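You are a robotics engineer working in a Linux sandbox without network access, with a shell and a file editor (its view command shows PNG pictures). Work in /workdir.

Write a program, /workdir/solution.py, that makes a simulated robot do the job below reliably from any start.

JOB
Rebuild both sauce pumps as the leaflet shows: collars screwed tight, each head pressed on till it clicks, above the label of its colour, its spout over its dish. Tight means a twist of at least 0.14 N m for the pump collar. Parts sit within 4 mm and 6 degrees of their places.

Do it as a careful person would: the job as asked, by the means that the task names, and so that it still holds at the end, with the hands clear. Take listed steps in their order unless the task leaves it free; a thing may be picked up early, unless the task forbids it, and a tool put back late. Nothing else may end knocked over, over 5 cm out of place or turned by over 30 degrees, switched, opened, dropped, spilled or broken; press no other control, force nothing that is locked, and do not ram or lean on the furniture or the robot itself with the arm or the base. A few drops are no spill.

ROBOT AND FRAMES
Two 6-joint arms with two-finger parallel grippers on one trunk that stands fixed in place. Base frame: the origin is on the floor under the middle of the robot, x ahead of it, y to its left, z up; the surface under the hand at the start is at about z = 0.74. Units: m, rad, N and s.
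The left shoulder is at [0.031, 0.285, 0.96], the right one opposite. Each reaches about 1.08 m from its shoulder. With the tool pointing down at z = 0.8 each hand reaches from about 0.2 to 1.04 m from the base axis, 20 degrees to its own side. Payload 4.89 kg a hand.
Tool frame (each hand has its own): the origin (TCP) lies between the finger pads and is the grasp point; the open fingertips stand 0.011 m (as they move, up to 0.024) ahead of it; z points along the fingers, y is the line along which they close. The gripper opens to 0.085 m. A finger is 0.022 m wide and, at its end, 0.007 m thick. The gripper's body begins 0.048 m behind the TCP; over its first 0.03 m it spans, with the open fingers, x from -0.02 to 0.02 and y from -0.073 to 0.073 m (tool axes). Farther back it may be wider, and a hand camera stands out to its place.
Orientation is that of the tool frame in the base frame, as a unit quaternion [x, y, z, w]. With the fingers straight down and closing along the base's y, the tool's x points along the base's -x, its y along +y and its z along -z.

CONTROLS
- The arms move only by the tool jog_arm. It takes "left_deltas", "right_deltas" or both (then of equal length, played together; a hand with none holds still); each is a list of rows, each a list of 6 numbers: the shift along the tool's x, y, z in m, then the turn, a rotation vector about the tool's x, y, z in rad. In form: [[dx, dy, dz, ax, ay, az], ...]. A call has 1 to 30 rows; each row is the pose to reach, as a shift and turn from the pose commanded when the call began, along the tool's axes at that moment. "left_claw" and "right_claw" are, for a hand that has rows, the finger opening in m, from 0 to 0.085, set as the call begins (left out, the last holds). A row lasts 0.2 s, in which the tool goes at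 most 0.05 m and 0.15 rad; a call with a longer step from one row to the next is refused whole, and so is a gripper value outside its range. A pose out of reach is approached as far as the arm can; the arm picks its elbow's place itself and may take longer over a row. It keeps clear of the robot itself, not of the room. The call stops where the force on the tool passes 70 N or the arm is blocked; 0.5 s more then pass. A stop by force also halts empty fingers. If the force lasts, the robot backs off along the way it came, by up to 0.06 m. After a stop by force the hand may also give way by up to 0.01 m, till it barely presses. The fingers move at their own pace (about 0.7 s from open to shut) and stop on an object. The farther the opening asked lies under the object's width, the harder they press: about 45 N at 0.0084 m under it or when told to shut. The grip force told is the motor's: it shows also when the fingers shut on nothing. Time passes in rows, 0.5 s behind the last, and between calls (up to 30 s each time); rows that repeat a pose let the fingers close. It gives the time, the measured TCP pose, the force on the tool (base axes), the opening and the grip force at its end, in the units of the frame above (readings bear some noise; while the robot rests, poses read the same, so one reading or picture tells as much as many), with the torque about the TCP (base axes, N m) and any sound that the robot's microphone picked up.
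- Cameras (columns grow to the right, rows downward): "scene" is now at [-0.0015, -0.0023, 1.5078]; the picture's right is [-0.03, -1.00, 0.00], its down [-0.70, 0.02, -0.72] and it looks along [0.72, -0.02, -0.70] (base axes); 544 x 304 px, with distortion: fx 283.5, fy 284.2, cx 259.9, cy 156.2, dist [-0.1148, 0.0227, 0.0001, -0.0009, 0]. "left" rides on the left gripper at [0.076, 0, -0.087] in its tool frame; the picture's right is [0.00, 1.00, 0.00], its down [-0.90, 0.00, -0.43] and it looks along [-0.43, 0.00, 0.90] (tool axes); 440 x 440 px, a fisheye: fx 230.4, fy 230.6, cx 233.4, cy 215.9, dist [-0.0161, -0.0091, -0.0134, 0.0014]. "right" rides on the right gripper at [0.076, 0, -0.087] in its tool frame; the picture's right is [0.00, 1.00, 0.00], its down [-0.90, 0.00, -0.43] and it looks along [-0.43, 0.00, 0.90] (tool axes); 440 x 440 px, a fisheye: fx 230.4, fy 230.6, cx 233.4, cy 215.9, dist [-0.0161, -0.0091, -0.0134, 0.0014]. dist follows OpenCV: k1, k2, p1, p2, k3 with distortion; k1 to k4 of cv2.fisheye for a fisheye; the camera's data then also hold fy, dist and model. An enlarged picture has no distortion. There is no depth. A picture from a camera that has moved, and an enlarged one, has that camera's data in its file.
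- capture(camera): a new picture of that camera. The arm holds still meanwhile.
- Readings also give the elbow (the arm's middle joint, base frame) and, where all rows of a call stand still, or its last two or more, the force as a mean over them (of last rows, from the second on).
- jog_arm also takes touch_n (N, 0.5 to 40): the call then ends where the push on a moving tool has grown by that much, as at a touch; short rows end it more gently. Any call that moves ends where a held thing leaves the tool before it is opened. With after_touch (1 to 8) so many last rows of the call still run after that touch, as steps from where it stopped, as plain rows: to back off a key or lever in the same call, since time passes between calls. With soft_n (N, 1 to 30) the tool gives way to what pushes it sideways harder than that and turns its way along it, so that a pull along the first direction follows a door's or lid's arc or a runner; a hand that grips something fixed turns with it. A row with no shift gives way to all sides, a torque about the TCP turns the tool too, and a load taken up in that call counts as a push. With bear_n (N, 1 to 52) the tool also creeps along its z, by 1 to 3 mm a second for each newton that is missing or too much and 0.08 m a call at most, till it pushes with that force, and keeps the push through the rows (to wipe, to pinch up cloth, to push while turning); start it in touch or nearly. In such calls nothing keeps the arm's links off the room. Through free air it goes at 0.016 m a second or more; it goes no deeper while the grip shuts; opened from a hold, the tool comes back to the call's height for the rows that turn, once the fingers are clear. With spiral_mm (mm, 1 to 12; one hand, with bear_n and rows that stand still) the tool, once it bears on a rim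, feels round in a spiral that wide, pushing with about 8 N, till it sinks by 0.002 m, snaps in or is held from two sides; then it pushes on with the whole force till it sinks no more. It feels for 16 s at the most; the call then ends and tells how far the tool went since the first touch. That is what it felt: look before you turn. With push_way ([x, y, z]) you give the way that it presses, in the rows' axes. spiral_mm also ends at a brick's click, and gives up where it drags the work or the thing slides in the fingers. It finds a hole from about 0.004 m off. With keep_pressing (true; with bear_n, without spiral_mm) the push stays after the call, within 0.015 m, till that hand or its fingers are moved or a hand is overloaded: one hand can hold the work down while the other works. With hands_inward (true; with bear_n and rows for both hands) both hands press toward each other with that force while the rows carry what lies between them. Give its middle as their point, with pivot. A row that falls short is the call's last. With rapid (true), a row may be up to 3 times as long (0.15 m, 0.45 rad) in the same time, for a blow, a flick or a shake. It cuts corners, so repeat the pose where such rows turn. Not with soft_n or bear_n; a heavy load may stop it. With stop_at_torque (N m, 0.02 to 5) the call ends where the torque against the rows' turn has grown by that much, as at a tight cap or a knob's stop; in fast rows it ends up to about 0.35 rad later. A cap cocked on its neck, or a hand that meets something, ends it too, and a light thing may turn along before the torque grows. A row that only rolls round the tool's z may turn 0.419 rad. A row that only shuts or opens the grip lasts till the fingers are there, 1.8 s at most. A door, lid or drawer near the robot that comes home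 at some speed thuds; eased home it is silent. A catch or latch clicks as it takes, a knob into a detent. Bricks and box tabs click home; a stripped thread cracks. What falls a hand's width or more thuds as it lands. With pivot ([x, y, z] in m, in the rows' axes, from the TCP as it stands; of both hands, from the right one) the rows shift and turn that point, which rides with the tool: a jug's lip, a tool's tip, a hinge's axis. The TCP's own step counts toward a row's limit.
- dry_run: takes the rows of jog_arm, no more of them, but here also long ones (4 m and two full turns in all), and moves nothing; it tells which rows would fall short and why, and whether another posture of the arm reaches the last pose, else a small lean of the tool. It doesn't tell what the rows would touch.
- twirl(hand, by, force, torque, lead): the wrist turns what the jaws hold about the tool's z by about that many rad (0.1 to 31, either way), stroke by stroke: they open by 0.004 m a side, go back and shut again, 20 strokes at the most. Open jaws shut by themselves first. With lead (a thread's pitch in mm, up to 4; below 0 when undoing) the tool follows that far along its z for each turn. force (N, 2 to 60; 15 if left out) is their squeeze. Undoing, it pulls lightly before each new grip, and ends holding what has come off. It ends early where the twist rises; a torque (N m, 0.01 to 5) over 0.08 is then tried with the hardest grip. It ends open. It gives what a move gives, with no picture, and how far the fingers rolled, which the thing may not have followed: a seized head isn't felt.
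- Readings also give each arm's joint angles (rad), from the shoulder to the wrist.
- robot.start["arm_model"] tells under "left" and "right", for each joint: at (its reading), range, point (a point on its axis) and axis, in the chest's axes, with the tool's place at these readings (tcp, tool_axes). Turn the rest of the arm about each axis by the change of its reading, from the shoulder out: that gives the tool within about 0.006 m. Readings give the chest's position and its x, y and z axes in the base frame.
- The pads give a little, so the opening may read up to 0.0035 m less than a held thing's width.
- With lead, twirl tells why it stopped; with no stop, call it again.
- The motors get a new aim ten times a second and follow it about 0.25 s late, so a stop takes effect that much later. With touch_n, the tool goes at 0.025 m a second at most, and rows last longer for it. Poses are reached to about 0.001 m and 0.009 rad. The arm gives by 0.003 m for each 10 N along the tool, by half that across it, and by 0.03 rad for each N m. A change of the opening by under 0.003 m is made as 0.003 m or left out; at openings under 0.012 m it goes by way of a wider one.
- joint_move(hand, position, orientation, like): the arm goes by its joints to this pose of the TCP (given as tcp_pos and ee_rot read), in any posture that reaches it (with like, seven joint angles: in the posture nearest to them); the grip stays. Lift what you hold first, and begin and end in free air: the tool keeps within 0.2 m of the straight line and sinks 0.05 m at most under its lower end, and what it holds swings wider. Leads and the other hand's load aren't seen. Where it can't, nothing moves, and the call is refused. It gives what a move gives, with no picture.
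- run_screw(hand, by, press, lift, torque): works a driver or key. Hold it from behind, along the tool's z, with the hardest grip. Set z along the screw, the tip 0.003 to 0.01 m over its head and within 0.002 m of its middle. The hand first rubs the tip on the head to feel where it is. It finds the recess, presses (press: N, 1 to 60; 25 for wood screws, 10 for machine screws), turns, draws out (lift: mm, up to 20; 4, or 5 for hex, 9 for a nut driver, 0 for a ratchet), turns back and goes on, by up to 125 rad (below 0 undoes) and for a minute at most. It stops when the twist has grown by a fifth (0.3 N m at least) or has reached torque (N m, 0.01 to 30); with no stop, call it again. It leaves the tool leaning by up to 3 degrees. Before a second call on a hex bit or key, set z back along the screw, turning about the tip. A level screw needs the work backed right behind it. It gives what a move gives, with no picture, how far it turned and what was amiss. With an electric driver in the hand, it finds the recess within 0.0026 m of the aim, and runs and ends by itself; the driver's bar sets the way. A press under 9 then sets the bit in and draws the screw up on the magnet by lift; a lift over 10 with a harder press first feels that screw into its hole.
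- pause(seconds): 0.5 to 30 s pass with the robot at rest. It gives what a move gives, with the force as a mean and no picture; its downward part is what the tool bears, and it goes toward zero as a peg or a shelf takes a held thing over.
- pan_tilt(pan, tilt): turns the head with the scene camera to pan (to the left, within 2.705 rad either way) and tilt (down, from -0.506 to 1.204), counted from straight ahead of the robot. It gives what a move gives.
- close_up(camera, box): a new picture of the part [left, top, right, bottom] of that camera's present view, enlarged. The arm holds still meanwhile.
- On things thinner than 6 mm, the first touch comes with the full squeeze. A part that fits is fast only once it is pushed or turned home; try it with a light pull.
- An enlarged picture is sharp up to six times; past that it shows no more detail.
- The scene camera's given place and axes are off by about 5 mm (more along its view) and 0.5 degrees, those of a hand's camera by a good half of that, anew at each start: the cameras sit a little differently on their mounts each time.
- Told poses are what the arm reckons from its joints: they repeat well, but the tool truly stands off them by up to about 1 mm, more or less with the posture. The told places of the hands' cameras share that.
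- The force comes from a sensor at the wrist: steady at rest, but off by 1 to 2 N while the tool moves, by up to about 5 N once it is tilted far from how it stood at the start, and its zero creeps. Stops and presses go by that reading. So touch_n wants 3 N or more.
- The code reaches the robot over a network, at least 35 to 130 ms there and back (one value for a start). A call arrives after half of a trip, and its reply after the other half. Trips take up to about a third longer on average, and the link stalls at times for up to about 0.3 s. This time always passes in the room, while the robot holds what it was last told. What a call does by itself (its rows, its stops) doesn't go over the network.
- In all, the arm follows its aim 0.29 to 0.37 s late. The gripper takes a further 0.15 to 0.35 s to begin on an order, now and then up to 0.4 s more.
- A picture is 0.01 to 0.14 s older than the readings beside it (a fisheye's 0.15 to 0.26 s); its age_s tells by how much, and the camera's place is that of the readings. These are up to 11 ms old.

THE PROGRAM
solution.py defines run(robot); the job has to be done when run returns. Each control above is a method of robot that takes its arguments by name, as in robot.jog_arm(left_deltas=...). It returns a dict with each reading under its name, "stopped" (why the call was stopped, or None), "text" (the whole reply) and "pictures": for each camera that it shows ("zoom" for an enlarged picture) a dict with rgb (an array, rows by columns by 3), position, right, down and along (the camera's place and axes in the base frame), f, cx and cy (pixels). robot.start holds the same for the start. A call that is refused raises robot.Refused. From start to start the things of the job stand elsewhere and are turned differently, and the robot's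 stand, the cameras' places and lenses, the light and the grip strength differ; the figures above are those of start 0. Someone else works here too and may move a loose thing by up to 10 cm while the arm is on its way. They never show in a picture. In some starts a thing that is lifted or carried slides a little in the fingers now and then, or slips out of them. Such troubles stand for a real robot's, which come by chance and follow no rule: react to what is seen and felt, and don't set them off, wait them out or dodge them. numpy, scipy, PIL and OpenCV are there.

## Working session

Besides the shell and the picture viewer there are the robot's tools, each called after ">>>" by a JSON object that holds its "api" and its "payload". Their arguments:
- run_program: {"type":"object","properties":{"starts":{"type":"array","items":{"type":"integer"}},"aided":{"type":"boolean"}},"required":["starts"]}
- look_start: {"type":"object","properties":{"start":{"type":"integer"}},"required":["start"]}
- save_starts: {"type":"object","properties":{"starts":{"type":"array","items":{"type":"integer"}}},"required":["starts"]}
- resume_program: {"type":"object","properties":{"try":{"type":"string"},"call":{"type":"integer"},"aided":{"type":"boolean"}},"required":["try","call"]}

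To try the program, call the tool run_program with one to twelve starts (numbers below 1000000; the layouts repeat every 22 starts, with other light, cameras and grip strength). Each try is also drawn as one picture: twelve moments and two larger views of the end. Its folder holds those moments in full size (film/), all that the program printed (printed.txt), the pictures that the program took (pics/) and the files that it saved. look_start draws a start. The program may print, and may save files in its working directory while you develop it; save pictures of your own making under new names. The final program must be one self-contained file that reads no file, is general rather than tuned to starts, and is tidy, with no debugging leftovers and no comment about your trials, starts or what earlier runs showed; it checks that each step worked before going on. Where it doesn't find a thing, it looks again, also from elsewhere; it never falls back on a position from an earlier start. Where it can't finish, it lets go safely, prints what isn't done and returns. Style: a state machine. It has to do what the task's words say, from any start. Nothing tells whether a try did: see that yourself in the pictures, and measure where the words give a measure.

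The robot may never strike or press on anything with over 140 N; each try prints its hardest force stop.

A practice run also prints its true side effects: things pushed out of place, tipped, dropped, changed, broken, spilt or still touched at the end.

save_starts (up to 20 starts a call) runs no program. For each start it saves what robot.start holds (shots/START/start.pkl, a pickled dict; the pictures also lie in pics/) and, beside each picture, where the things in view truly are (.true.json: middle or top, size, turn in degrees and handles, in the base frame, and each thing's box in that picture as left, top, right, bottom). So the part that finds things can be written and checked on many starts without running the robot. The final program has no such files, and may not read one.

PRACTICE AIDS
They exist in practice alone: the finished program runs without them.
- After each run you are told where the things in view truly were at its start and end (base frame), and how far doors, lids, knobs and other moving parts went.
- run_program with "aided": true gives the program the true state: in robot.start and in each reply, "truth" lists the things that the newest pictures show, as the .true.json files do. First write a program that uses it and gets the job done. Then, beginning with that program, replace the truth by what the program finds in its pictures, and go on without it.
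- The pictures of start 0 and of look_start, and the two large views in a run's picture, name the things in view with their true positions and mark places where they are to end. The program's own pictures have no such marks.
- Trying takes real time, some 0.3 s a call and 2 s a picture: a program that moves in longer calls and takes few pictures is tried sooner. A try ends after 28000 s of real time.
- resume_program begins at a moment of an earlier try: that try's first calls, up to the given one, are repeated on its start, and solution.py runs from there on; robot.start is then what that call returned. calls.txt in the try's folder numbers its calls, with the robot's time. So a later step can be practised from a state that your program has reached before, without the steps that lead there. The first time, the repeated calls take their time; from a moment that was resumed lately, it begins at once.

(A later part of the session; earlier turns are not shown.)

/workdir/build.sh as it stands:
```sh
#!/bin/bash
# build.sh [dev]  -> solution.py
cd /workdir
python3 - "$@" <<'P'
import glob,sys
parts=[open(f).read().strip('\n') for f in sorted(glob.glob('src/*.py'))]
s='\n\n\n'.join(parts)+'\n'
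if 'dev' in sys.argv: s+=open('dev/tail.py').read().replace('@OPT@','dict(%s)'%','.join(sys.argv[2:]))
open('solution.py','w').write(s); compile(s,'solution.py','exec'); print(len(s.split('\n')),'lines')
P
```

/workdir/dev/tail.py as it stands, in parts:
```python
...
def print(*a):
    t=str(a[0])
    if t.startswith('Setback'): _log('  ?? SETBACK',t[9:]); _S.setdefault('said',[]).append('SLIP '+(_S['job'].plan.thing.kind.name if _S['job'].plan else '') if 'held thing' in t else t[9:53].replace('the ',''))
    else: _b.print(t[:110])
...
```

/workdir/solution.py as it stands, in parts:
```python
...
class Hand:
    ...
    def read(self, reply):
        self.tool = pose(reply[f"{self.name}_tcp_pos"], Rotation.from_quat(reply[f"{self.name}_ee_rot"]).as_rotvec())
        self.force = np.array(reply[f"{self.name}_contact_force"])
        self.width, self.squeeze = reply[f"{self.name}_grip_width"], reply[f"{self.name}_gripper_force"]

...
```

>>> {"api": "run_program", "payload": {"starts": [50,51,52,53,54,55,56,57], "aided": true}}

```text
start 50: the program ran to its end; ended at 808 s after 341 calls; force stops 0; side effects: none; picture: runs/021_start50/film.png
truly, at the start (base frame, m): twin pump stand middle [0.843, 0.04, 0.792], turned -95.0 degrees; pump lid middle [0.85, 0.27, 0.753], turned -96.0 degrees; pump barrel middle [0.627, 0.08, 0.801], turned -60.0 degrees; valve ball middle [0.633, 0.179, 0.748], turned -90.0 degrees; pump spring middle [1.077, 0.211, 0.765], turned -66.0 degrees; pump piston middle [0.76, 0.519, 0.784], turned 174.0 degrees; drip dish middle [0.573, 0.256, 0.748], turned 60.0 degrees; pump lid middle [0.962, -0.182, 0.753], turned -6.0 degrees; pump barrel middle [0.626, -0.262, 0.801], turned -27.0 degrees;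 valve ball middle [0.648, -0.119, 0.748], turned 63.0 degrees; pump spring middle [1.039, -0.344, 0.765], turned 40.0 degrees; pump piston middle [0.934, -0.417, 0.785], turned 172.0 degrees; drip dish middle [0.638, -0.008, 0.748], turned -115.0 degrees; pump collar middle [0.67, 0.285, 0.748], turned -41.0 degrees; cream pump head middle [0.621, 0.399, 0.753], turned -85.0 degrees; pump collar middle [0.86, -0.125, 0.748], turned -162.0 degrees
truly, at the end (base frame, m): twin pump stand middle [0.807, 0.031, 0.792], turned -95.0 degrees; pump lid middle [0.848, 0.084, 0.851], turned 84.0 degrees; pump barrel middle [0.848, 0.084, 0.822], turned -5.0 degrees; valve ball middle [0.839, -0.028, 0.775], turned -89.0 degrees; pump spring middle [0.848, 0.083, 0.81], turned -60.0 degrees; pump piston middle [0.848, 0.084, 0.879], turned 137.0 degrees; drip dish middle [0.746, 0.092, 0.76], turned -170.0 degrees; pump lid middle [0.839, -0.028, 0.851], turned 84.0 degrees; pump barrel middle [0.839, -0.027, 0.822], turned -94.0 degrees; valve ball middle [0.848, 0.083, 0.775], turned 79.0 degrees; pump spring middle [0.84, -0.028, 0.81], turned 66.0 degrees; pump piston middle [0.839, -0.028, 0.879], turned -144.0 degrees; drip dish middle [0.737, -0.02, 0.76], turned 16.0 degrees; pump collar middle [0.848, 0.084, 0.879], turned -151.0 degrees; cream pump head middle [0.806, 0.088, 0.933], turned -95.0 degrees; pump collar middle [0.839, -0.027, 0.879], turned -60.0 degrees
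Both pumps are rebuilt.

sim 808 s, real 816 s, 341 calls, 112 pics

start 51: the program ran to its end; ended at 860 s after 365 calls; force stops 0; side effects: none; picture: runs/021_start51/film.png
truly, at the start (base frame, m): twin pump stand middle [0.816, -0.016, 0.792], turned -88.0 degrees; pump lid middle [0.94, 0.2, 0.753], turned 1.0 degrees; pump barrel middle [0.632, 0.181, 0.801], turned -82.0 degrees; valve ball middle [0.769, 0.16, 0.748], turned 179.0 degrees; pump spring middle [0.944, 0.334, 0.751], turned -116.0 degrees; pump piston middle [0.992, 0.37, 0.784], turned -123.0 degrees; drip dish middle [0.643, 0.063, 0.748], turned 43.0 degrees; pump lid middle [0.903, -0.218, 0.753], turned -104.0 degrees; pump barrel middle [0.655, -0.338, 0.801], turned -119.0 degrees; valve ball middle [0.935, -0.482, 0.748], turned -174.0 degrees; pump spring middle [0.606, -0.028, 0.765], turned -54.0 degrees; pump piston middle [0.658, -0.477, 0.785], turned 150.0 degrees; drip dish middle [0.662, -0.183, 0.748], turned -53.0 degrees; pump collar middle [0.757, 0.445, 0.748], turned -155.0 degrees; cream pump head middle [0.754, 0.428, 0.765], turned -54.0 degrees; pump collar middle [0.922, -0.4, 0.748], turned -97.0 degrees
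truly, at the end (base frame, m): twin pump stand middle [0.806, -0.017, 0.792], turned -89.0 degrees; pump lid middle [0.841, 0.04, 0.851], turned -90.0 degrees; pump barrel middle [0.842, 0.041, 0.822], turned -88.0 degrees; pump spring middle [0.843, -0.072, 0.81], turned 1.0 degrees; pump piston middle [0.842, 0.041, 0.879], turned -136.0 degrees; drip dish middle [0.741, -0.075, 0.76], turned -121.0 degrees; pump lid middle [0.844, -0.072, 0.851], turned -90.0 degrees; pump barrel middle [0.844, -0.072, 0.822], turned -88.0 degrees; valve ball middle [0.844, -0.071, 0.775], turned -145.0 degrees; pump spring middle [0.842, 0.041, 0.81], turned -57.0 degrees; pump piston middle [0.843, -0.072, 0.879], turned -177.0 degrees; drip dish middle [0.739, 0.037, 0.76], turned 113.0 degrees; pump collar middle [0.842, 0.041, 0.879], turned -62.0 degrees; cream pump head middle [0.8, 0.04, 0.933], turned -89.0 degrees; pump collar middle [0.844, -0.072, 0.879], turned 116.0 degrees; red pump head middle [0.801, -0.073, 0.933], turned -89.0 degrees
Both pumps are rebuilt.

sim 860 s, real 917 s, 365 calls, 117 pics

start 52: the program ran to its end; ended at 857 s after 385 calls; force stops 0; side effects: none; picture: runs/021_start52/film.png
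truly, at the start (base frame, m): twin pump stand middle [0.9, 0.049, 0.792], turned -82.0 degrees; pump lid middle [0.962, 0.28, 0.753], turned -57.0 degrees; pump barrel middle [0.722, 0.138, 0.801], turned 105.0 degrees; valve ball middle [0.907, 0.53, 0.748], turned 145.0 degrees; pump spring middle [0.735, 0.302, 0.765], turned 32.0 degrees; pump piston middle [0.988, 0.401, 0.784], turned -116.0 degrees; drip dish middle [0.628, 0.271, 0.748], turned -79.0 degrees; pump lid middle [0.914, -0.169, 0.753], turned 104.0 degrees; pump barrel middle [0.887, -0.423, 0.801], turned 132.0 degrees; valve ball middle [0.619, -0.218, 0.748], turned 136.0 degrees; pump spring middle [0.656, -0.41, 0.765], turned 98.0 degrees; pump piston middle [0.853, -0.308, 0.792], turned 139.0 degrees; drip dish middle [0.732, -0.204, 0.748], turned 116.0 degrees; pump collar middle [0.709, 0.239, 0.748], turned 22.0 degrees; cream pump head middle [0.756, 0.481, 0.765], turned 14.0 degrees; pump collar middle [0.731, -0.413, 0.748], turned -114.0 degrees
truly, at the end (base frame, m): twin pump stand middle [0.791, 0.084, 0.792], turned -82.0 degrees; pump lid middle [0.819, 0.144, 0.851], turned 97.0 degrees; pump barrel middle [0.819, 0.144, 0.822], turned 7.0 degrees; pump spring middle [0.82, 0.144, 0.81], turned -13.0 degrees; pump piston middle [0.819, 0.144, 0.879], turned -120.0 degrees; drip dish middle [0.732, 0.018, 0.76], turned 114.0 degrees; pump lid middle [0.834, 0.033, 0.851], turned 97.0 degrees; pump barrel middle [0.834, 0.034, 0.822], turned -173.0 degrees; valve ball middle [0.835, 0.034, 0.775], turned 174.0 degrees; pump spring middle [0.834, 0.033, 0.81], turned 138.0 degrees; pump piston middle [0.835, 0.033, 0.879], turned 172.0 degrees; drip dish middle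 [0.718, 0.13, 0.76], turned -116.0 degrees; pump collar middle [0.819, 0.144, 0.879], turned 148.0 degrees; cream pump head middle [0.777, 0.139, 0.933], turned -84.0 degrees; pump collar middle [0.834, 0.034, 0.879], turned 131.0 degrees; red pump head middle [0.793, 0.027, 0.933], turned -82.0 degrees
Both pumps are rebuilt.

sim 857 s, real 872 s, 385 calls, 131 pics

start 53: the program ran to its end; ended at 768 s after 300 calls; force stops 0; side effects: none; picture: runs/021_start53/film.png
truly, at the start (base frame, m): twin pump stand middle [0.82, 0.14, 0.792], turned 90.0 degrees; pump lid middle [0.754, 0.361, 0.753], turned 58.0 degrees; pump barrel middle [0.759, 0.519, 0.809], turned 81.0 degrees; valve ball middle [0.956, 0.36, 0.748], turned 23.0 degrees; pump spring middle [0.644, 0.517, 0.765], turned 56.0 degrees; pump piston middle [0.672, 0.622, 0.784], turned -135.0 degrees; drip dish middle [0.729, -0.046, 0.748], turned -104.0 degrees; pump lid middle [0.845, -0.072, 0.753], turned 97.0 degrees; pump barrel middle [0.983, -0.132, 0.801], turned 57.0 degrees; valve ball middle [0.824, -0.327, 0.748], turned 41.0 degrees; pump spring middle [0.973, 0.069, 0.765], turned -159.0 degrees; pump piston middle [0.795, -0.197, 0.792], turned 95.0 degrees; drip dish middle [0.635, 0.029, 0.748], turned -125.0 degrees; pump collar middle [0.622, 0.359, 0.748], turned -3.0 degrees; cream pump head middle [0.865, 0.656, 0.763], turned -137.0 degrees; pump collar middle [0.799, -0.349, 0.748], turned 177.0 degrees
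truly, at the end (base frame, m): twin pump stand middle [0.82, 0.14, 0.792], turned 90.0 degrees; pump lid middle [0.784, 0.084, 0.851], turned -91.0 degrees; pump barrel middle [0.784, 0.085, 0.822], turned -2.0 degrees; pump spring middle [0.784, 0.084, 0.81], turned 17.0 degrees; pump piston middle [0.784, 0.085, 0.879], turned -153.0 degrees; drip dish middle [0.886, 0.196, 0.76], turned -149.0 degrees; pump lid middle [0.783, 0.196, 0.851], turned -91.0 degrees; pump barrel middle [0.784, 0.196, 0.822], turned 88.0 degrees; pump spring middle [0.784, 0.197, 0.81], turned -100.0 degrees; pump piston middle [0.784, 0.196, 0.879], turned 142.0 degrees; drip dish middle [0.885, 0.084, 0.76], turned -95.0 degrees; pump collar middle [0.784, 0.085, 0.879], turned -170.0 degrees; cream pump head middle [0.825, 0.085, 0.933], turned 90.0 degrees; pump collar middle [0.784, 0.196, 0.879], turned 40.0 degrees; red pump head middle [0.826, 0.196, 0.933], turned 90.0 degrees
Both pumps are rebuilt.

sim 768 s, real 838 s, 300 calls, 94 pics

start 54: the program ran to its end; ended at 1163 s after 491 calls; force stops 0; side effects: none; picture: runs/021_start54/film.png
truly, at the start (base frame, m): twin pump stand middle [0.898, -0.009, 0.792], turned 95.0 degrees; pump lid middle [0.884, 0.189, 0.753], turned -84.0 degrees; pump barrel middle [0.844, 0.499, 0.801], turned 51.0 degrees; valve ball middle [0.623, 0.29, 0.748], turned 156.0 degrees; pump spring middle [0.985, 0.334, 0.765], turned -74.0 degrees; pump piston middle [0.804, 0.248, 0.749], turned -39.0 degrees; drip dish middle [0.706, 0.179, 0.748], turned -73.0 degrees; pump lid middle [0.945, -0.212, 0.753], turned -94.0 degrees; pump barrel middle [0.673, -0.465, 0.801], turned -158.0 degrees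; pump spring middle [0.784, -0.468, 0.765], turned -18.0 degrees; pump piston middle [0.936, -0.336, 0.785], turned 55.0 degrees; drip dish middle [0.674, -0.131, 0.748], turned 26.0 degrees; pump collar middle [0.667, -0.027, 0.748], turned 52.0 degrees; cream pump head middle [0.686, 0.405, 0.771], turned -167.0 degrees; pump collar middle [0.641, -0.256, 0.748], turned -176.0 degrees; red pump head middle [0.656, -0.357, 0.765], turned 67.0 degrees
truly, at the end (base frame, m): twin pump stand middle [0.8, -0.01, 0.792], turned 95.0 degrees; pump lid middle [0.768, -0.069, 0.851], turned 94.0 degrees; pump barrel middle [0.76, 0.043, 0.822], turned 3.0 degrees; pump spring middle [0.768, -0.07, 0.81], turned -43.0 degrees; pump piston middle [0.76, 0.043, 0.879], turned 157.0 degrees; drip dish middle [0.862, 0.051, 0.76], turned -54.0 degrees; pump lid middle [0.759, 0.043, 0.851], turned -86.0 degrees; pump barrel middle [0.769, -0.07, 0.822], turned -177.0 degrees; pump spring middle [0.76, 0.043, 0.81], turned 2.0 degrees; pump piston middle [0.768, -0.07, 0.879], turned 75.0 degrees; drip dish middle [0.871, -0.061, 0.76], turned 30.0 degrees; pump collar middle [0.76, 0.043, 0.879], turned 176.0 degrees; cream pump head middle [0.81, -0.067, 0.933], turned 95.0 degrees; pump collar middle [0.769, -0.07, 0.879], turned 3.0 degrees; red pump head middle [0.802, 0.046, 0.933], turned 94.0 degrees
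Both pumps are rebuilt.
SLIP piston
sim 1162 s, real 1111 s, 491 calls, 168 pics

start 55: the program ran to its end; ended at 825 s after 356 calls; force stops 0; side effects: none; picture: runs/021_start55/film.png
truly, at the start (base frame, m): twin pump stand middle [0.833, -0.1, 0.792], turned -90.0 degrees; pump lid middle [0.924, 0.098, 0.753], turned 82.0 degrees; pump barrel middle [1.032, 0.205, 0.801], turned -54.0 degrees; valve ball middle [0.974, 0.259, 0.748], turned 145.0 degrees; pump spring middle [0.944, 0.311, 0.765], turned -15.0 degrees; pump piston middle [0.723, 0.15, 0.784], turned 150.0 degrees; drip dish middle [0.654, 0.016, 0.748], turned 141.0 degrees; pump lid middle [0.822, -0.296, 0.753], turned -82.0 degrees; pump barrel middle [0.675, -0.376, 0.801], turned 88.0 degrees; valve ball middle [0.721, -0.29, 0.748], turned -60.0 degrees; pump spring middle [0.882, -0.544, 0.751], turned -173.0 degrees; pump piston middle [0.618, -0.384, 0.785], turned 164.0 degrees; drip dish middle [0.636, 0.115, 0.748], turned -4.0 degrees; pump collar middle [0.741, 0.356, 0.748], turned -72.0 degrees; cream pump head middle [0.746, 0.357, 0.766], turned 155.0 degrees; pump collar middle [0.664, -0.313, 0.748], turned -59.0 degrees
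truly, at the end (base frame, m): twin pump stand middle [0.804, -0.11, 0.792], turned -90.0 degrees; pump lid middle [0.841, -0.166, 0.851], turned 89.0 degrees; pump barrel middle [0.841, -0.054, 0.822], turned -1.0 degrees; pump spring middle [0.84, -0.055, 0.81], turned -46.0 degrees; pump piston middle [0.841, -0.167, 0.879], turned 163.0 degrees; drip dish middle [0.739, -0.167, 0.76], turned 110.0 degrees; pump lid middle [0.84, -0.054, 0.851], turned -91.0 degrees; pump barrel middle [0.841, -0.167, 0.822], turned 89.0 degrees; valve ball middle [0.841, -0.166, 0.775], turned -44.0 degrees; pump spring middle [0.841, -0.166, 0.81], turned -5.0 degrees; pump piston middle [0.841, -0.054, 0.879], turned -168.0 degrees; drip dish middle [0.738, -0.056, 0.76], turned -169.0 degrees; pump collar middle [0.841, -0.054, 0.879], turned 3.0 degrees; cream pump head middle [0.799, -0.055, 0.932], turned -89.0 degrees; pump collar middle [0.841, -0.167, 0.879], turned 60.0 degrees; red pump head middle [0.799, -0.167, 0.933], turned -89.0 degrees
Both pumps are rebuilt.

sim 825 s, real 852 s, 356 calls, 116 pics

start 56: the program ran to its end; ended at 880 s after 404 calls; force stops 0; side effects: none; picture: runs/021_start56/film.png
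truly, at the start (base frame, m): twin pump stand middle [0.884, -0.075, 0.792], turned 4.0 degrees; pump lid middle [0.977, 0.13, 0.753], turned 13.0 degrees; pump barrel middle [0.69, 0.196, 0.801], turned -165.0 degrees; pump spring middle [0.874, 0.103, 0.765], turned 156.0 degrees; pump piston middle [0.931, 0.415, 0.784], turned -40.0 degrees; drip dish middle [0.703, -0.142, 0.748], turned -20.0 degrees; pump lid middle [0.918, -0.298, 0.753], turned -24.0 degrees; pump barrel middle [0.819, -0.439, 0.809], turned -74.0 degrees; pump spring middle [1.118, -0.393, 0.765], turned 22.0 degrees; pump piston middle [0.799, -0.605, 0.785], turned -13.0 degrees; drip dish middle [0.791, 0.113, 0.748], turned 131.0 degrees; pump collar middle [0.705, 0.093, 0.748], turned 9.0 degrees; cream pump head middle [0.743, 0.275, 0.765], turned 90.0 degrees; pump collar middle [0.728, -0.566, 0.748], turned 1.0 degrees; red pump head middle [0.74, -0.3, 0.763], turned -136.0 degrees
truly, at the end (base frame, m): twin pump stand middle [0.793, -0.095, 0.792], turned 4.0 degrees; pump lid middle [0.846, -0.054, 0.851], turned 3.0 degrees; pump barrel middle [0.735, -0.063, 0.822], turned 93.0 degrees; pump spring middle [0.735, -0.063, 0.81], turned 123.0 degrees; pump piston middle [0.734, -0.062, 0.879], turned -67.0 degrees; drip dish middle [0.742, -0.165, 0.76], turned -106.0 degrees; pump lid middle [0.734, -0.062, 0.851], turned 3.0 degrees; pump barrel middle [0.846, -0.054, 0.822], turned 4.0 degrees; pump piston middle [0.846, -0.053, 0.879], turned 34.0 degrees; drip dish middle [0.854, -0.156, 0.76], turned -134.0 degrees; pump collar middle [0.846, -0.054, 0.879], turned 90.0 degrees; cream pump head middle [0.737, -0.104, 0.933], turned 4.0 degrees; pump collar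 middle [0.735, -0.063, 0.879], turned -115.0 degrees; red pump head middle [0.851, -0.095, 0.933], turned 4.0 degrees
Both pumps are rebuilt.
ball is not where it was.
sim 880 s, real 931 s, 404 calls, 138 pics

start 57: the program ran to its end; ended at 931 s after 379 calls; force stops 0; side effects: none; picture: runs/021_start57/film.png
truly, at the start (base frame, m): twin pump stand middle [0.907, 0.087, 0.792], turned 95.0 degrees; pump lid middle [0.968, 0.368, 0.753], turned -165.0 degrees; pump barrel middle [0.743, 0.566, 0.801], turned 148.0 degrees; valve ball middle [0.629, 0.191, 0.748], turned -18.0 degrees; pump spring middle [0.759, 0.466, 0.773], turned 108.0 degrees; pump piston middle [0.662, 0.295, 0.784], turned 144.0 degrees; drip dish middle [0.803, -0.11, 0.748], turned 172.0 degrees; pump lid middle [0.75, -0.464, 0.753], turned -111.0 degrees; pump barrel middle [0.743, 0.006, 0.801], turned -149.0 degrees; valve ball middle [0.675, -0.216, 0.748], turned -2.0 degrees; pump spring middle [0.747, -0.216, 0.751], turned -8.0 degrees; pump piston middle [0.887, -0.128, 0.784], turned 151.0 degrees; drip dish middle [0.683, -0.157, 0.748], turned 93.0 degrees; pump collar middle [0.729, 0.203, 0.748], turned -173.0 degrees; cream pump head middle [0.881, 0.254, 0.763], turned -87.0 degrees; pump collar middle [0.671, 0.063, 0.748], turned 47.0 degrees
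truly, at the end (base frame, m): twin pump stand middle [0.81, 0.118, 0.792], turned 95.0 degrees; pump lid middle [0.768, 0.171, 0.851], turned 94.0 degrees; pump barrel middle [0.778, 0.06, 0.822], turned 92.0 degrees; valve ball middle [0.778, 0.06, 0.775], turned 5.0 degrees; pump spring middle [0.778, 0.06, 0.81], turned 87.0 degrees; pump piston middle [0.779, 0.06, 0.879], turned 127.0 degrees; drip dish middle [0.88, 0.068, 0.76], turned -152.0 degrees; pump lid middle [0.778, 0.059, 0.851], turned -86.0 degrees; pump barrel middle [0.769, 0.171, 0.822], turned 94.0 degrees; valve ball middle [0.769, 0.171, 0.775], turned 170.0 degrees; pump spring middle [0.77, 0.172, 0.81], turned -102.0 degrees; pump piston middle [0.769, 0.171, 0.879], turned -177.0 degrees; drip dish middle [0.871, 0.18, 0.76], turned 98.0 degrees; pump collar middle [0.778, 0.06, 0.879], turned -96.0 degrees; cream pump head middle [0.82, 0.064, 0.933], turned 95.0 degrees; pump collar middle [0.769, 0.171, 0.879], turned -175.0 degrees
Both pumps are rebuilt.

sim 931 s, real 974 s, 379 calls, 123 pics
```

```bash
cd /workdir && ls runs | tail -3 && ./build.sh && awk 'length>120{print FILENAME": "FNR": "length}' src/*.py | awk -F: '{c[$1]++} END{for(k in c) print k,c[k]}' | sort
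```

```text
021_start55
021_start56
021_start57
2127 lines
src/b_solids.py 1
src/c_shapes.py 5
src/c_zgripper.py 4
src/d_vision.py 4
src/e_kinds.py 2
src/f_search.py 6
src/g_plan.py 21
src/h_rig.py 1
src/i_job.py 16
```

View /workdir/runs/021_start52/film.png

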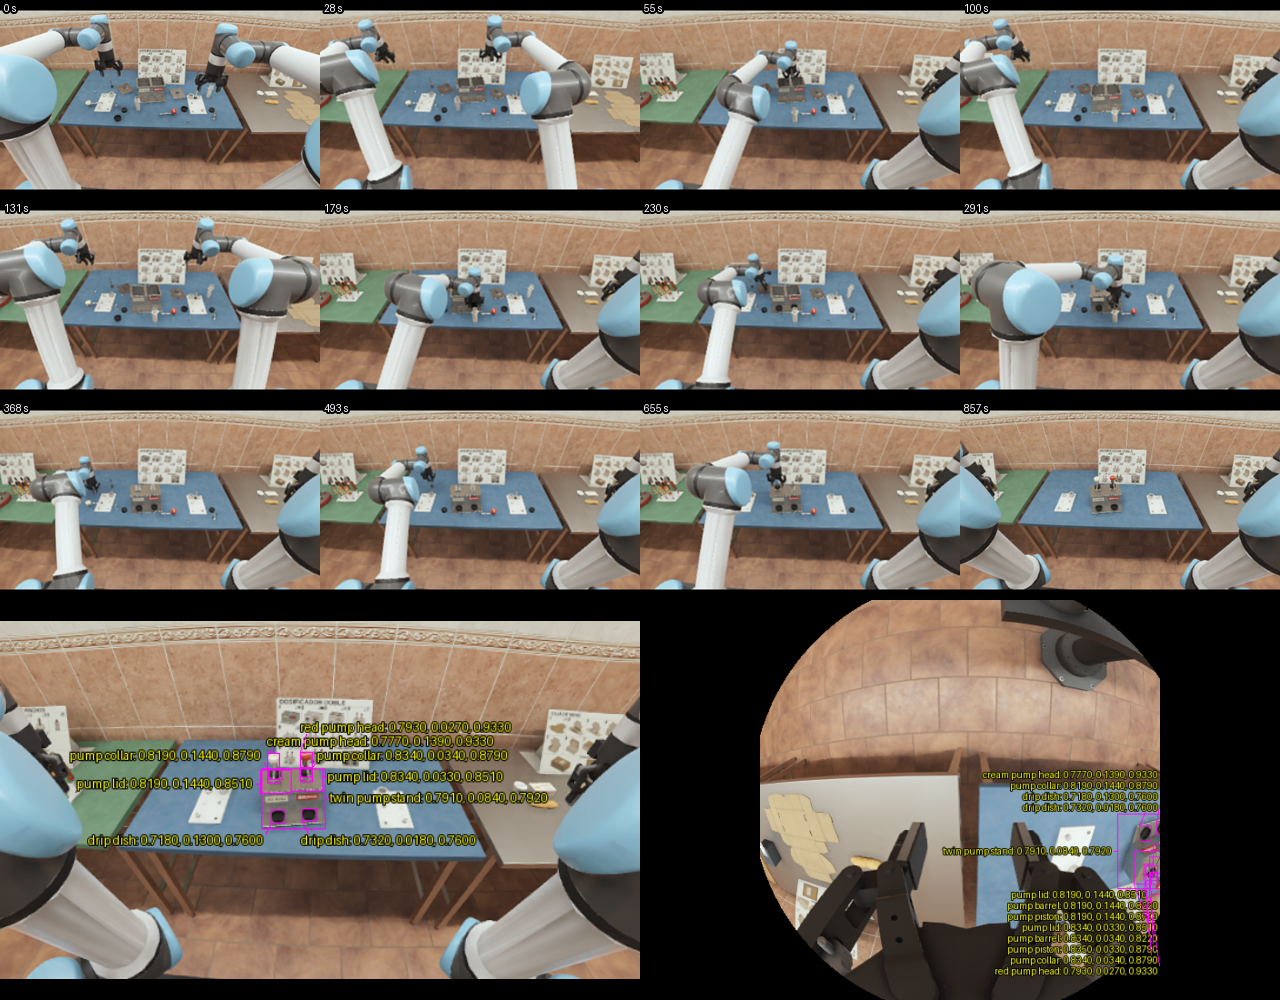

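```bash
cd /workdir && cp solution.py /tmp/before.py && awk 'length>120{print FILENAME":"FNR":"$0}' src/*.py | sed 's/^src\///'
```

```text
b_solids.py:129:    return edge(np.tile((0.0, 0.0, z), (count, 1)), np.column_stack([flat * np.cos(angles), flat * np.sin(angles), rise]), radius)
c_shapes.py:39:    return Shape([tube(9, (3, 47))], [edge(np.column_stack([x, y, z]), np.column_stack([-y, x, np.gradient(z, angles)]), 0.97)])
c_shapes.py:50:BARREL = Shape([tube(15, (8, 120), 12), tube(14.2, (120, 122), 13.3), tube(11, (0, 8)), box((-18, 18), (-18, 18), (88, 92.7), 12)],
c_shapes.py:54:BALL = Shape([tube(7.2, (4, 12)), tube(4.5, (1.2, 14.8)), tube(1.5, (0, 16))], [globe(8, 8, 34)], spot=[circle(3, 9, 4)], glint=[circle(0.5, 13, 4)])
c_shapes.py:60:               [circle(4.8, 89.3, 20), circle(5.95, 87.3, 16), circle(11.4, 18.7, 28), circle(11.4, 11, 28), circle(11.7, 7, 28),
c_shapes.py:63:COLLAR = Shape([tube(20.7, (0, 17.3), 6.6)], [circle(20.95, 17.4, 90), circle(6.7, 17.4, 28), circle(20.95, 0.5, 45), circle(15.5, 0, 36),
c_zgripper.py:39:    links = [box((-20, 20), sorted((side * max(0.0, half / 2 - 4), side * (half + 1))), (-85, tip - 44)) for side in (1, -1)]
c_zgripper.py:67:        cosine = min(1.0, max(-1.0, (out ** 2 + up ** 2 - self.upper ** 2 - self.fore ** 2) / (2 * self.upper * self.fore)))
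c_zgripper.py:93:        return Solids(frames, [(0.045, 0.045, 0.11), (0.048, 0.048, 0.125), (0.052, 0.052, self.fore / 2)], [True] * 3, [0] * 3)
c_zgripper.py:103:        count = max(1, math.ceil(max(length(goal[:3, 3] - start[:3, 3]) / step, math.hypot(length(swing), roll) / turn)))
d_vision.py:52:            self.rows, self.points, self.normals, self.pixel, self.offsets, self.strengths = map(np.concatenate, zip(*parts))
d_vision.py:69:        strength = np.where((top > left) & (top >= right), power / (power + 0.025 ** 2), 0) * (0.6 + 0.4 * top / (top + 0.1))
d_vision.py:130:            trials = np.vstack([best, best[random.integers(len(best), size=500)] + random.normal(size=(500, 6)) * scale * shrink])
d_vision.py:131:            cells = np.clip(np.rint((trials @ levers.T / span + 1) * (len(PROFILE) // 2)), 0, len(PROFILE) - 1).astype(int)
e_kinds.py:16:        self.name, self.shape, self.number, self.period, self.sway, self.decks = name, shape, number, period, sway, decks
e_kinds.py:43:    return sum((thing.solids() for thing in things if length(thing.centre() - near) < radius + thing.kind.radius), NOTHING)
f_search.py:74:                (rows, i), (columns, j) = overhead.cells(0, self.xs, level * LAYER), overhead.cells(1, self.ys, level * LAYER)
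f_search.py:77:            self.layers[level] = np.moveaxis((total / (count[..., None] + np.float32(0.2))).astype(np.int8), 2, 0).copy()
f_search.py:86:        coloured = [(point, CHANNELS.index(name)) for name, points in shape.colours.items() for point in place(rest, points)]
f_search.py:109:        i, j, k, merit = map(np.concatenate, zip(*(self.sift(cells[share::shares], angles, anchor, marks, 4000 // shares)
f_search.py:138:        blue = cv2.morphologyEx((self.layer(0)[CHANNELS.index("blue")] > 30).astype(np.uint8), cv2.MORPH_OPEN, np.ones((7, 7)))
f_search.py:145:        """Likely poses for one way of resting: on the table, on a rack, and for a fallen kind on any deck or just over it."""
g_plan.py:27:    "lid": [Grip((0, 0, 19.5), 48, 6.5, ACROSS_Y)] + [Grip((0, y, 19.5), 40, 6.5, ACROSS_X, 1.5) for y in (-21.5, 21.5)],
g_plan.py:28:    "barrel": [Grip((0, 0, 110), 30, 12), Grip((0, 0, 114), 30, 8, cost=0.15), Grip((0, 0, 60), 31, 10, cost=FALLEN_ONLY)],
g_plan.py:60:        return gripper(self.opening).gap(skin, 2 * MM) > 1.5 * MM and gripper(self.width + 2 * MM).gap(skin, 2 * MM) > 0.2 * MM
g_plan.py:66:    pitches = (0.17, 0.35, 0.52, 0.7, 0.87, 1.05) if upright else (0.35, 0.52, 0.7, 0.87, 1.05, 1.3, 1.57, 1.9, 2.2, 2.4, 2.6)
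g_plan.py:101:    return [Seat(DISH_STEP, "dish", side, -66.5, 105, 12), lid, barrel, Seat(5, "ball", side, 36, 143, 27, guide=barrel),
g_plan.py:103:            Seat(COLLAR_STEP, "collar", side, 36, 184, 138, 130, piston), Seat(HEAD_STEP, "cream head", side, 36, 184, 177.5, 170, piston)]
g_plan.py:126:        return [thing for thing in self.things if thing.kind.name in GRIPS and thing not in [self.stand, *self.seated()]]
g_plan.py:135:        """Poses that are worth a look for a kind: where it was last, and the free seats that it may have dropped into."""
g_plan.py:138:                + [at_height(self.stand.pose @ seat.offset, height) for seat in seats for height in {seat.height, seat.home}])
g_plan.py:286:        under_spout = seat.step == DISH_STEP and any(other.part for other in self.world.seats if other.step == HEAD_STEP)
g_plan.py:299:            if room[index] > 0.036 and inside[index] > 0.035 and all(length(grid[index] - spot) > 0.06 for spot in chosen):
g_plan.py:310:        lying = [turn_z(math.pi + angle - math.atan2(lying[1, 2], lying[0, 2])) @ lying for angle in (0, 0.5, -0.5, 1, -1)]
g_plan.py:332:                fall = max(0.0, foot + 8 * MM - (gripper(grasp.opening) + CAMERA_BODY).moved(goal @ grasp.tool).bottom())
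g_plan.py:383:            best = best or self.clear_away(near, [part.skin() + (dx, dy, 0) for dx in (-0.04, 0.04) for dy in (-0.04, 0.04)])
g_plan.py:392:        for tilt, bearing, roll in itertools.product((0.0, 0.3, 0.55, 0.8, 1.0), headings(FULL / 12), headings(FULL / 12)):
g_plan.py:437:            cost = hand.arm.strain(tool) + 2 * (1 + tool[2, 2]) + 0.1 * length(rotation_vector(inverse(hand.tool) @ tool))
g_plan.py:462:                  if inset(world.top, stand.pose[:3, 3] + shift) > 0.105 and self.works_at(pose(shift) @ stand.pose, 0.41)]
g_plan.py:472:                lever = np.cross(place(stand.pose, grasp.pivot[:3, 3] - (0, 0.02, 0)) - stand.pose[:3, 3], unit(shift))[2]
g_plan.py:482:                and all(self.gap(hand, tool, body, cloud, margin) >= margin and body.moved(tool).bottom() > TABLE + margin
g_plan.py:494:                and self.is_clear(hand, line(start, corners[0], 0.015), body, cloud, self.slack(hand, start, body, cloud))
g_plan.py:495:                and self.is_clear(hand, line(corners[-1], goal, 0.015)[:-1], body, cloud, self.slack(hand, goal, body, cloud)))
h_rig.py:69:        picture = self.robot.close_up(camera=self.name, box=[*(middle - half).tolist(), *(middle + half).tolist()])["pictures"]["zoom"]
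i_job.py:110:            views.append(self.look_from(target + 0.4 * UP, target - (dx / 2, dy / 2, 0), place(pose(target), circle(170, 0, 8)[:, :3]), hands))
i_job.py:163:        return at_height(plan.goal, (plan.seat.entry if plan.seat else plan.goal[2, 3] + 0.01) + HOVER) @ plan.grasp.tool
i_job.py:223:        twist = wrap(heading(keyed.pose) - heading(plan.goal), plan.thing.kind.period) if plan.thing.kind.period else 0.0
i_job.py:237:                    views[hand].append(View(hand.picture(place(hand.tool, PAD_EDGES[:, :3] * (1, side, 1)), 0.015), hand.mount))
i_job.py:240:            rough = Fit(OPEN_PADS, np.eye(4), views[hand], (3 * MM, 3 * MM, 4 * MM, 0.005, 0.005, 0.005), hand.mount, reach=10 * MM)
i_job.py:241:            fine = Fit(OPEN_PADS, rough.pose, views[hand], (3 * MM, 3 * MM, 4 * MM, 0.015, 0.015, 0.015), reach=1.5 * MM)
i_job.py:249:        """Look over the whole table: find all that is not yet in its seat, and see that the dishes are still in theirs."""
i_job.py:305:        """No grasp will do. If a second search agrees on a part's place, pull the stand away from it or push it clear."""
i_job.py:328:        labels = {side: place(stand.pose @ pose(np.array([56 * side, -31, 75]) * MM) @ turn_x(QUARTER), LABEL) for side in (1, -1)}
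i_job.py:337:                redness = {side: np.median(view.sample(view.image, points[None])[0] @ (1, -1, 0)) for side, points in labels.items()}
i_job.py:353:        found = self.find_again(plan.thing, fallen=plan.thing.kind in self.world.fallen and plan.thing in self.world.loose())
i_job.py:428:        return State.INSERT if hand.is_at(self.hover()) else self.again(State.AIM, 4, "the part does not stay put in the fingers")
i_job.py:445:            aside = pose(unit(push) * 0.7 * MM if length(push) > 1.0 else next(nudges, (0, 0)) @ np.array([np.cross(UP, across), across]))
i_job.py:482:                reply = self.robot.twirl(hand=hand.name, by=18.0, force=15.0, torque=COLLAR_TORQUE, lead=THREAD_PITCH_MM)
i_job.py:530:        """Look down the barrel. Its floor is black; the ball lights up the middle and the spring then hides the rest."""
i_job.py:537:        middle, ring = (np.median(view.sample(view.image, place(floor, circle(radius, 0, 32)[None, :, :3]))) for radius in (4, 11))
```

```bash
cd /workdir && python3 - <<'E'
import ast,re,collections
s=open('solution.py').read(); t=ast.parse(s)
words=collections.Counter(re.findall(r'[A-Za-z_][A-Za-z_0-9]*',s))
names=set()
for n in ast.walk(t):
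    if isinstance(n,(ast.FunctionDef,ast.ClassDef)): names.add(n.name)
    if isinstance(n,ast.Name) and isinstance(n.ctx,ast.Store): names.add(n.id)
    if isinstance(n,ast.Attribute) and isinstance(n.ctx,ast.Store): names.add(n.attr)
    if isinstance(n,ast.alias): names.add(n.asname or n.name)
print('once:',[n for n in names if words[n]==1])
for f in ast.walk(t):
    if isinstance(f,ast.FunctionDef):
        st={n.id for n in ast.walk(f) if isinstance(n,ast.Name) and isinstance(n.ctx,ast.Store)}|{a.arg for a in f.args.args}
        ld={n.id for n in ast.walk(f) if isinstance(n,ast.Name) and isinstance(n.ctx,ast.Load)}
        u=st-ld-{'_','self'}
        if u: print(f.name,u)
st={n.attr for n in ast.walk(t) if isinstance(n,ast.Attribute) and isinstance(n.ctx,ast.Store)}; ld={n.attr for n in ast.walk(t) if isinstance(n,ast.Attribute) and isinstance(n.ctx,ast.Load)}
print('attrs never read',st-ld)
E
grep -n "#" solution.py | grep -v -- "# ----" ; head -3 solution.py
```

```text
once: ['release', '__str__', 'insert', 'make_room', 'press', 'inspect', 'calibrate', 'choose', 'read_labels', 'recover', '__add__', 'finish', 'approach', 'tighten']
attrs never read {'rows'}
21:# Rigid poses, as 4 x 4 matrices
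111:# Solids and shapes
325:# The robot's body
435:# Fitting a shape's edges to pictures
580:# The things on the table
652:# Searching the table
894:# How the parts are held and where they go
1059:# Planning
1439:# Moving and looking
1555:# The job
1598:    # Helpers
1780:    # States
import copy
import enum
import functools
```

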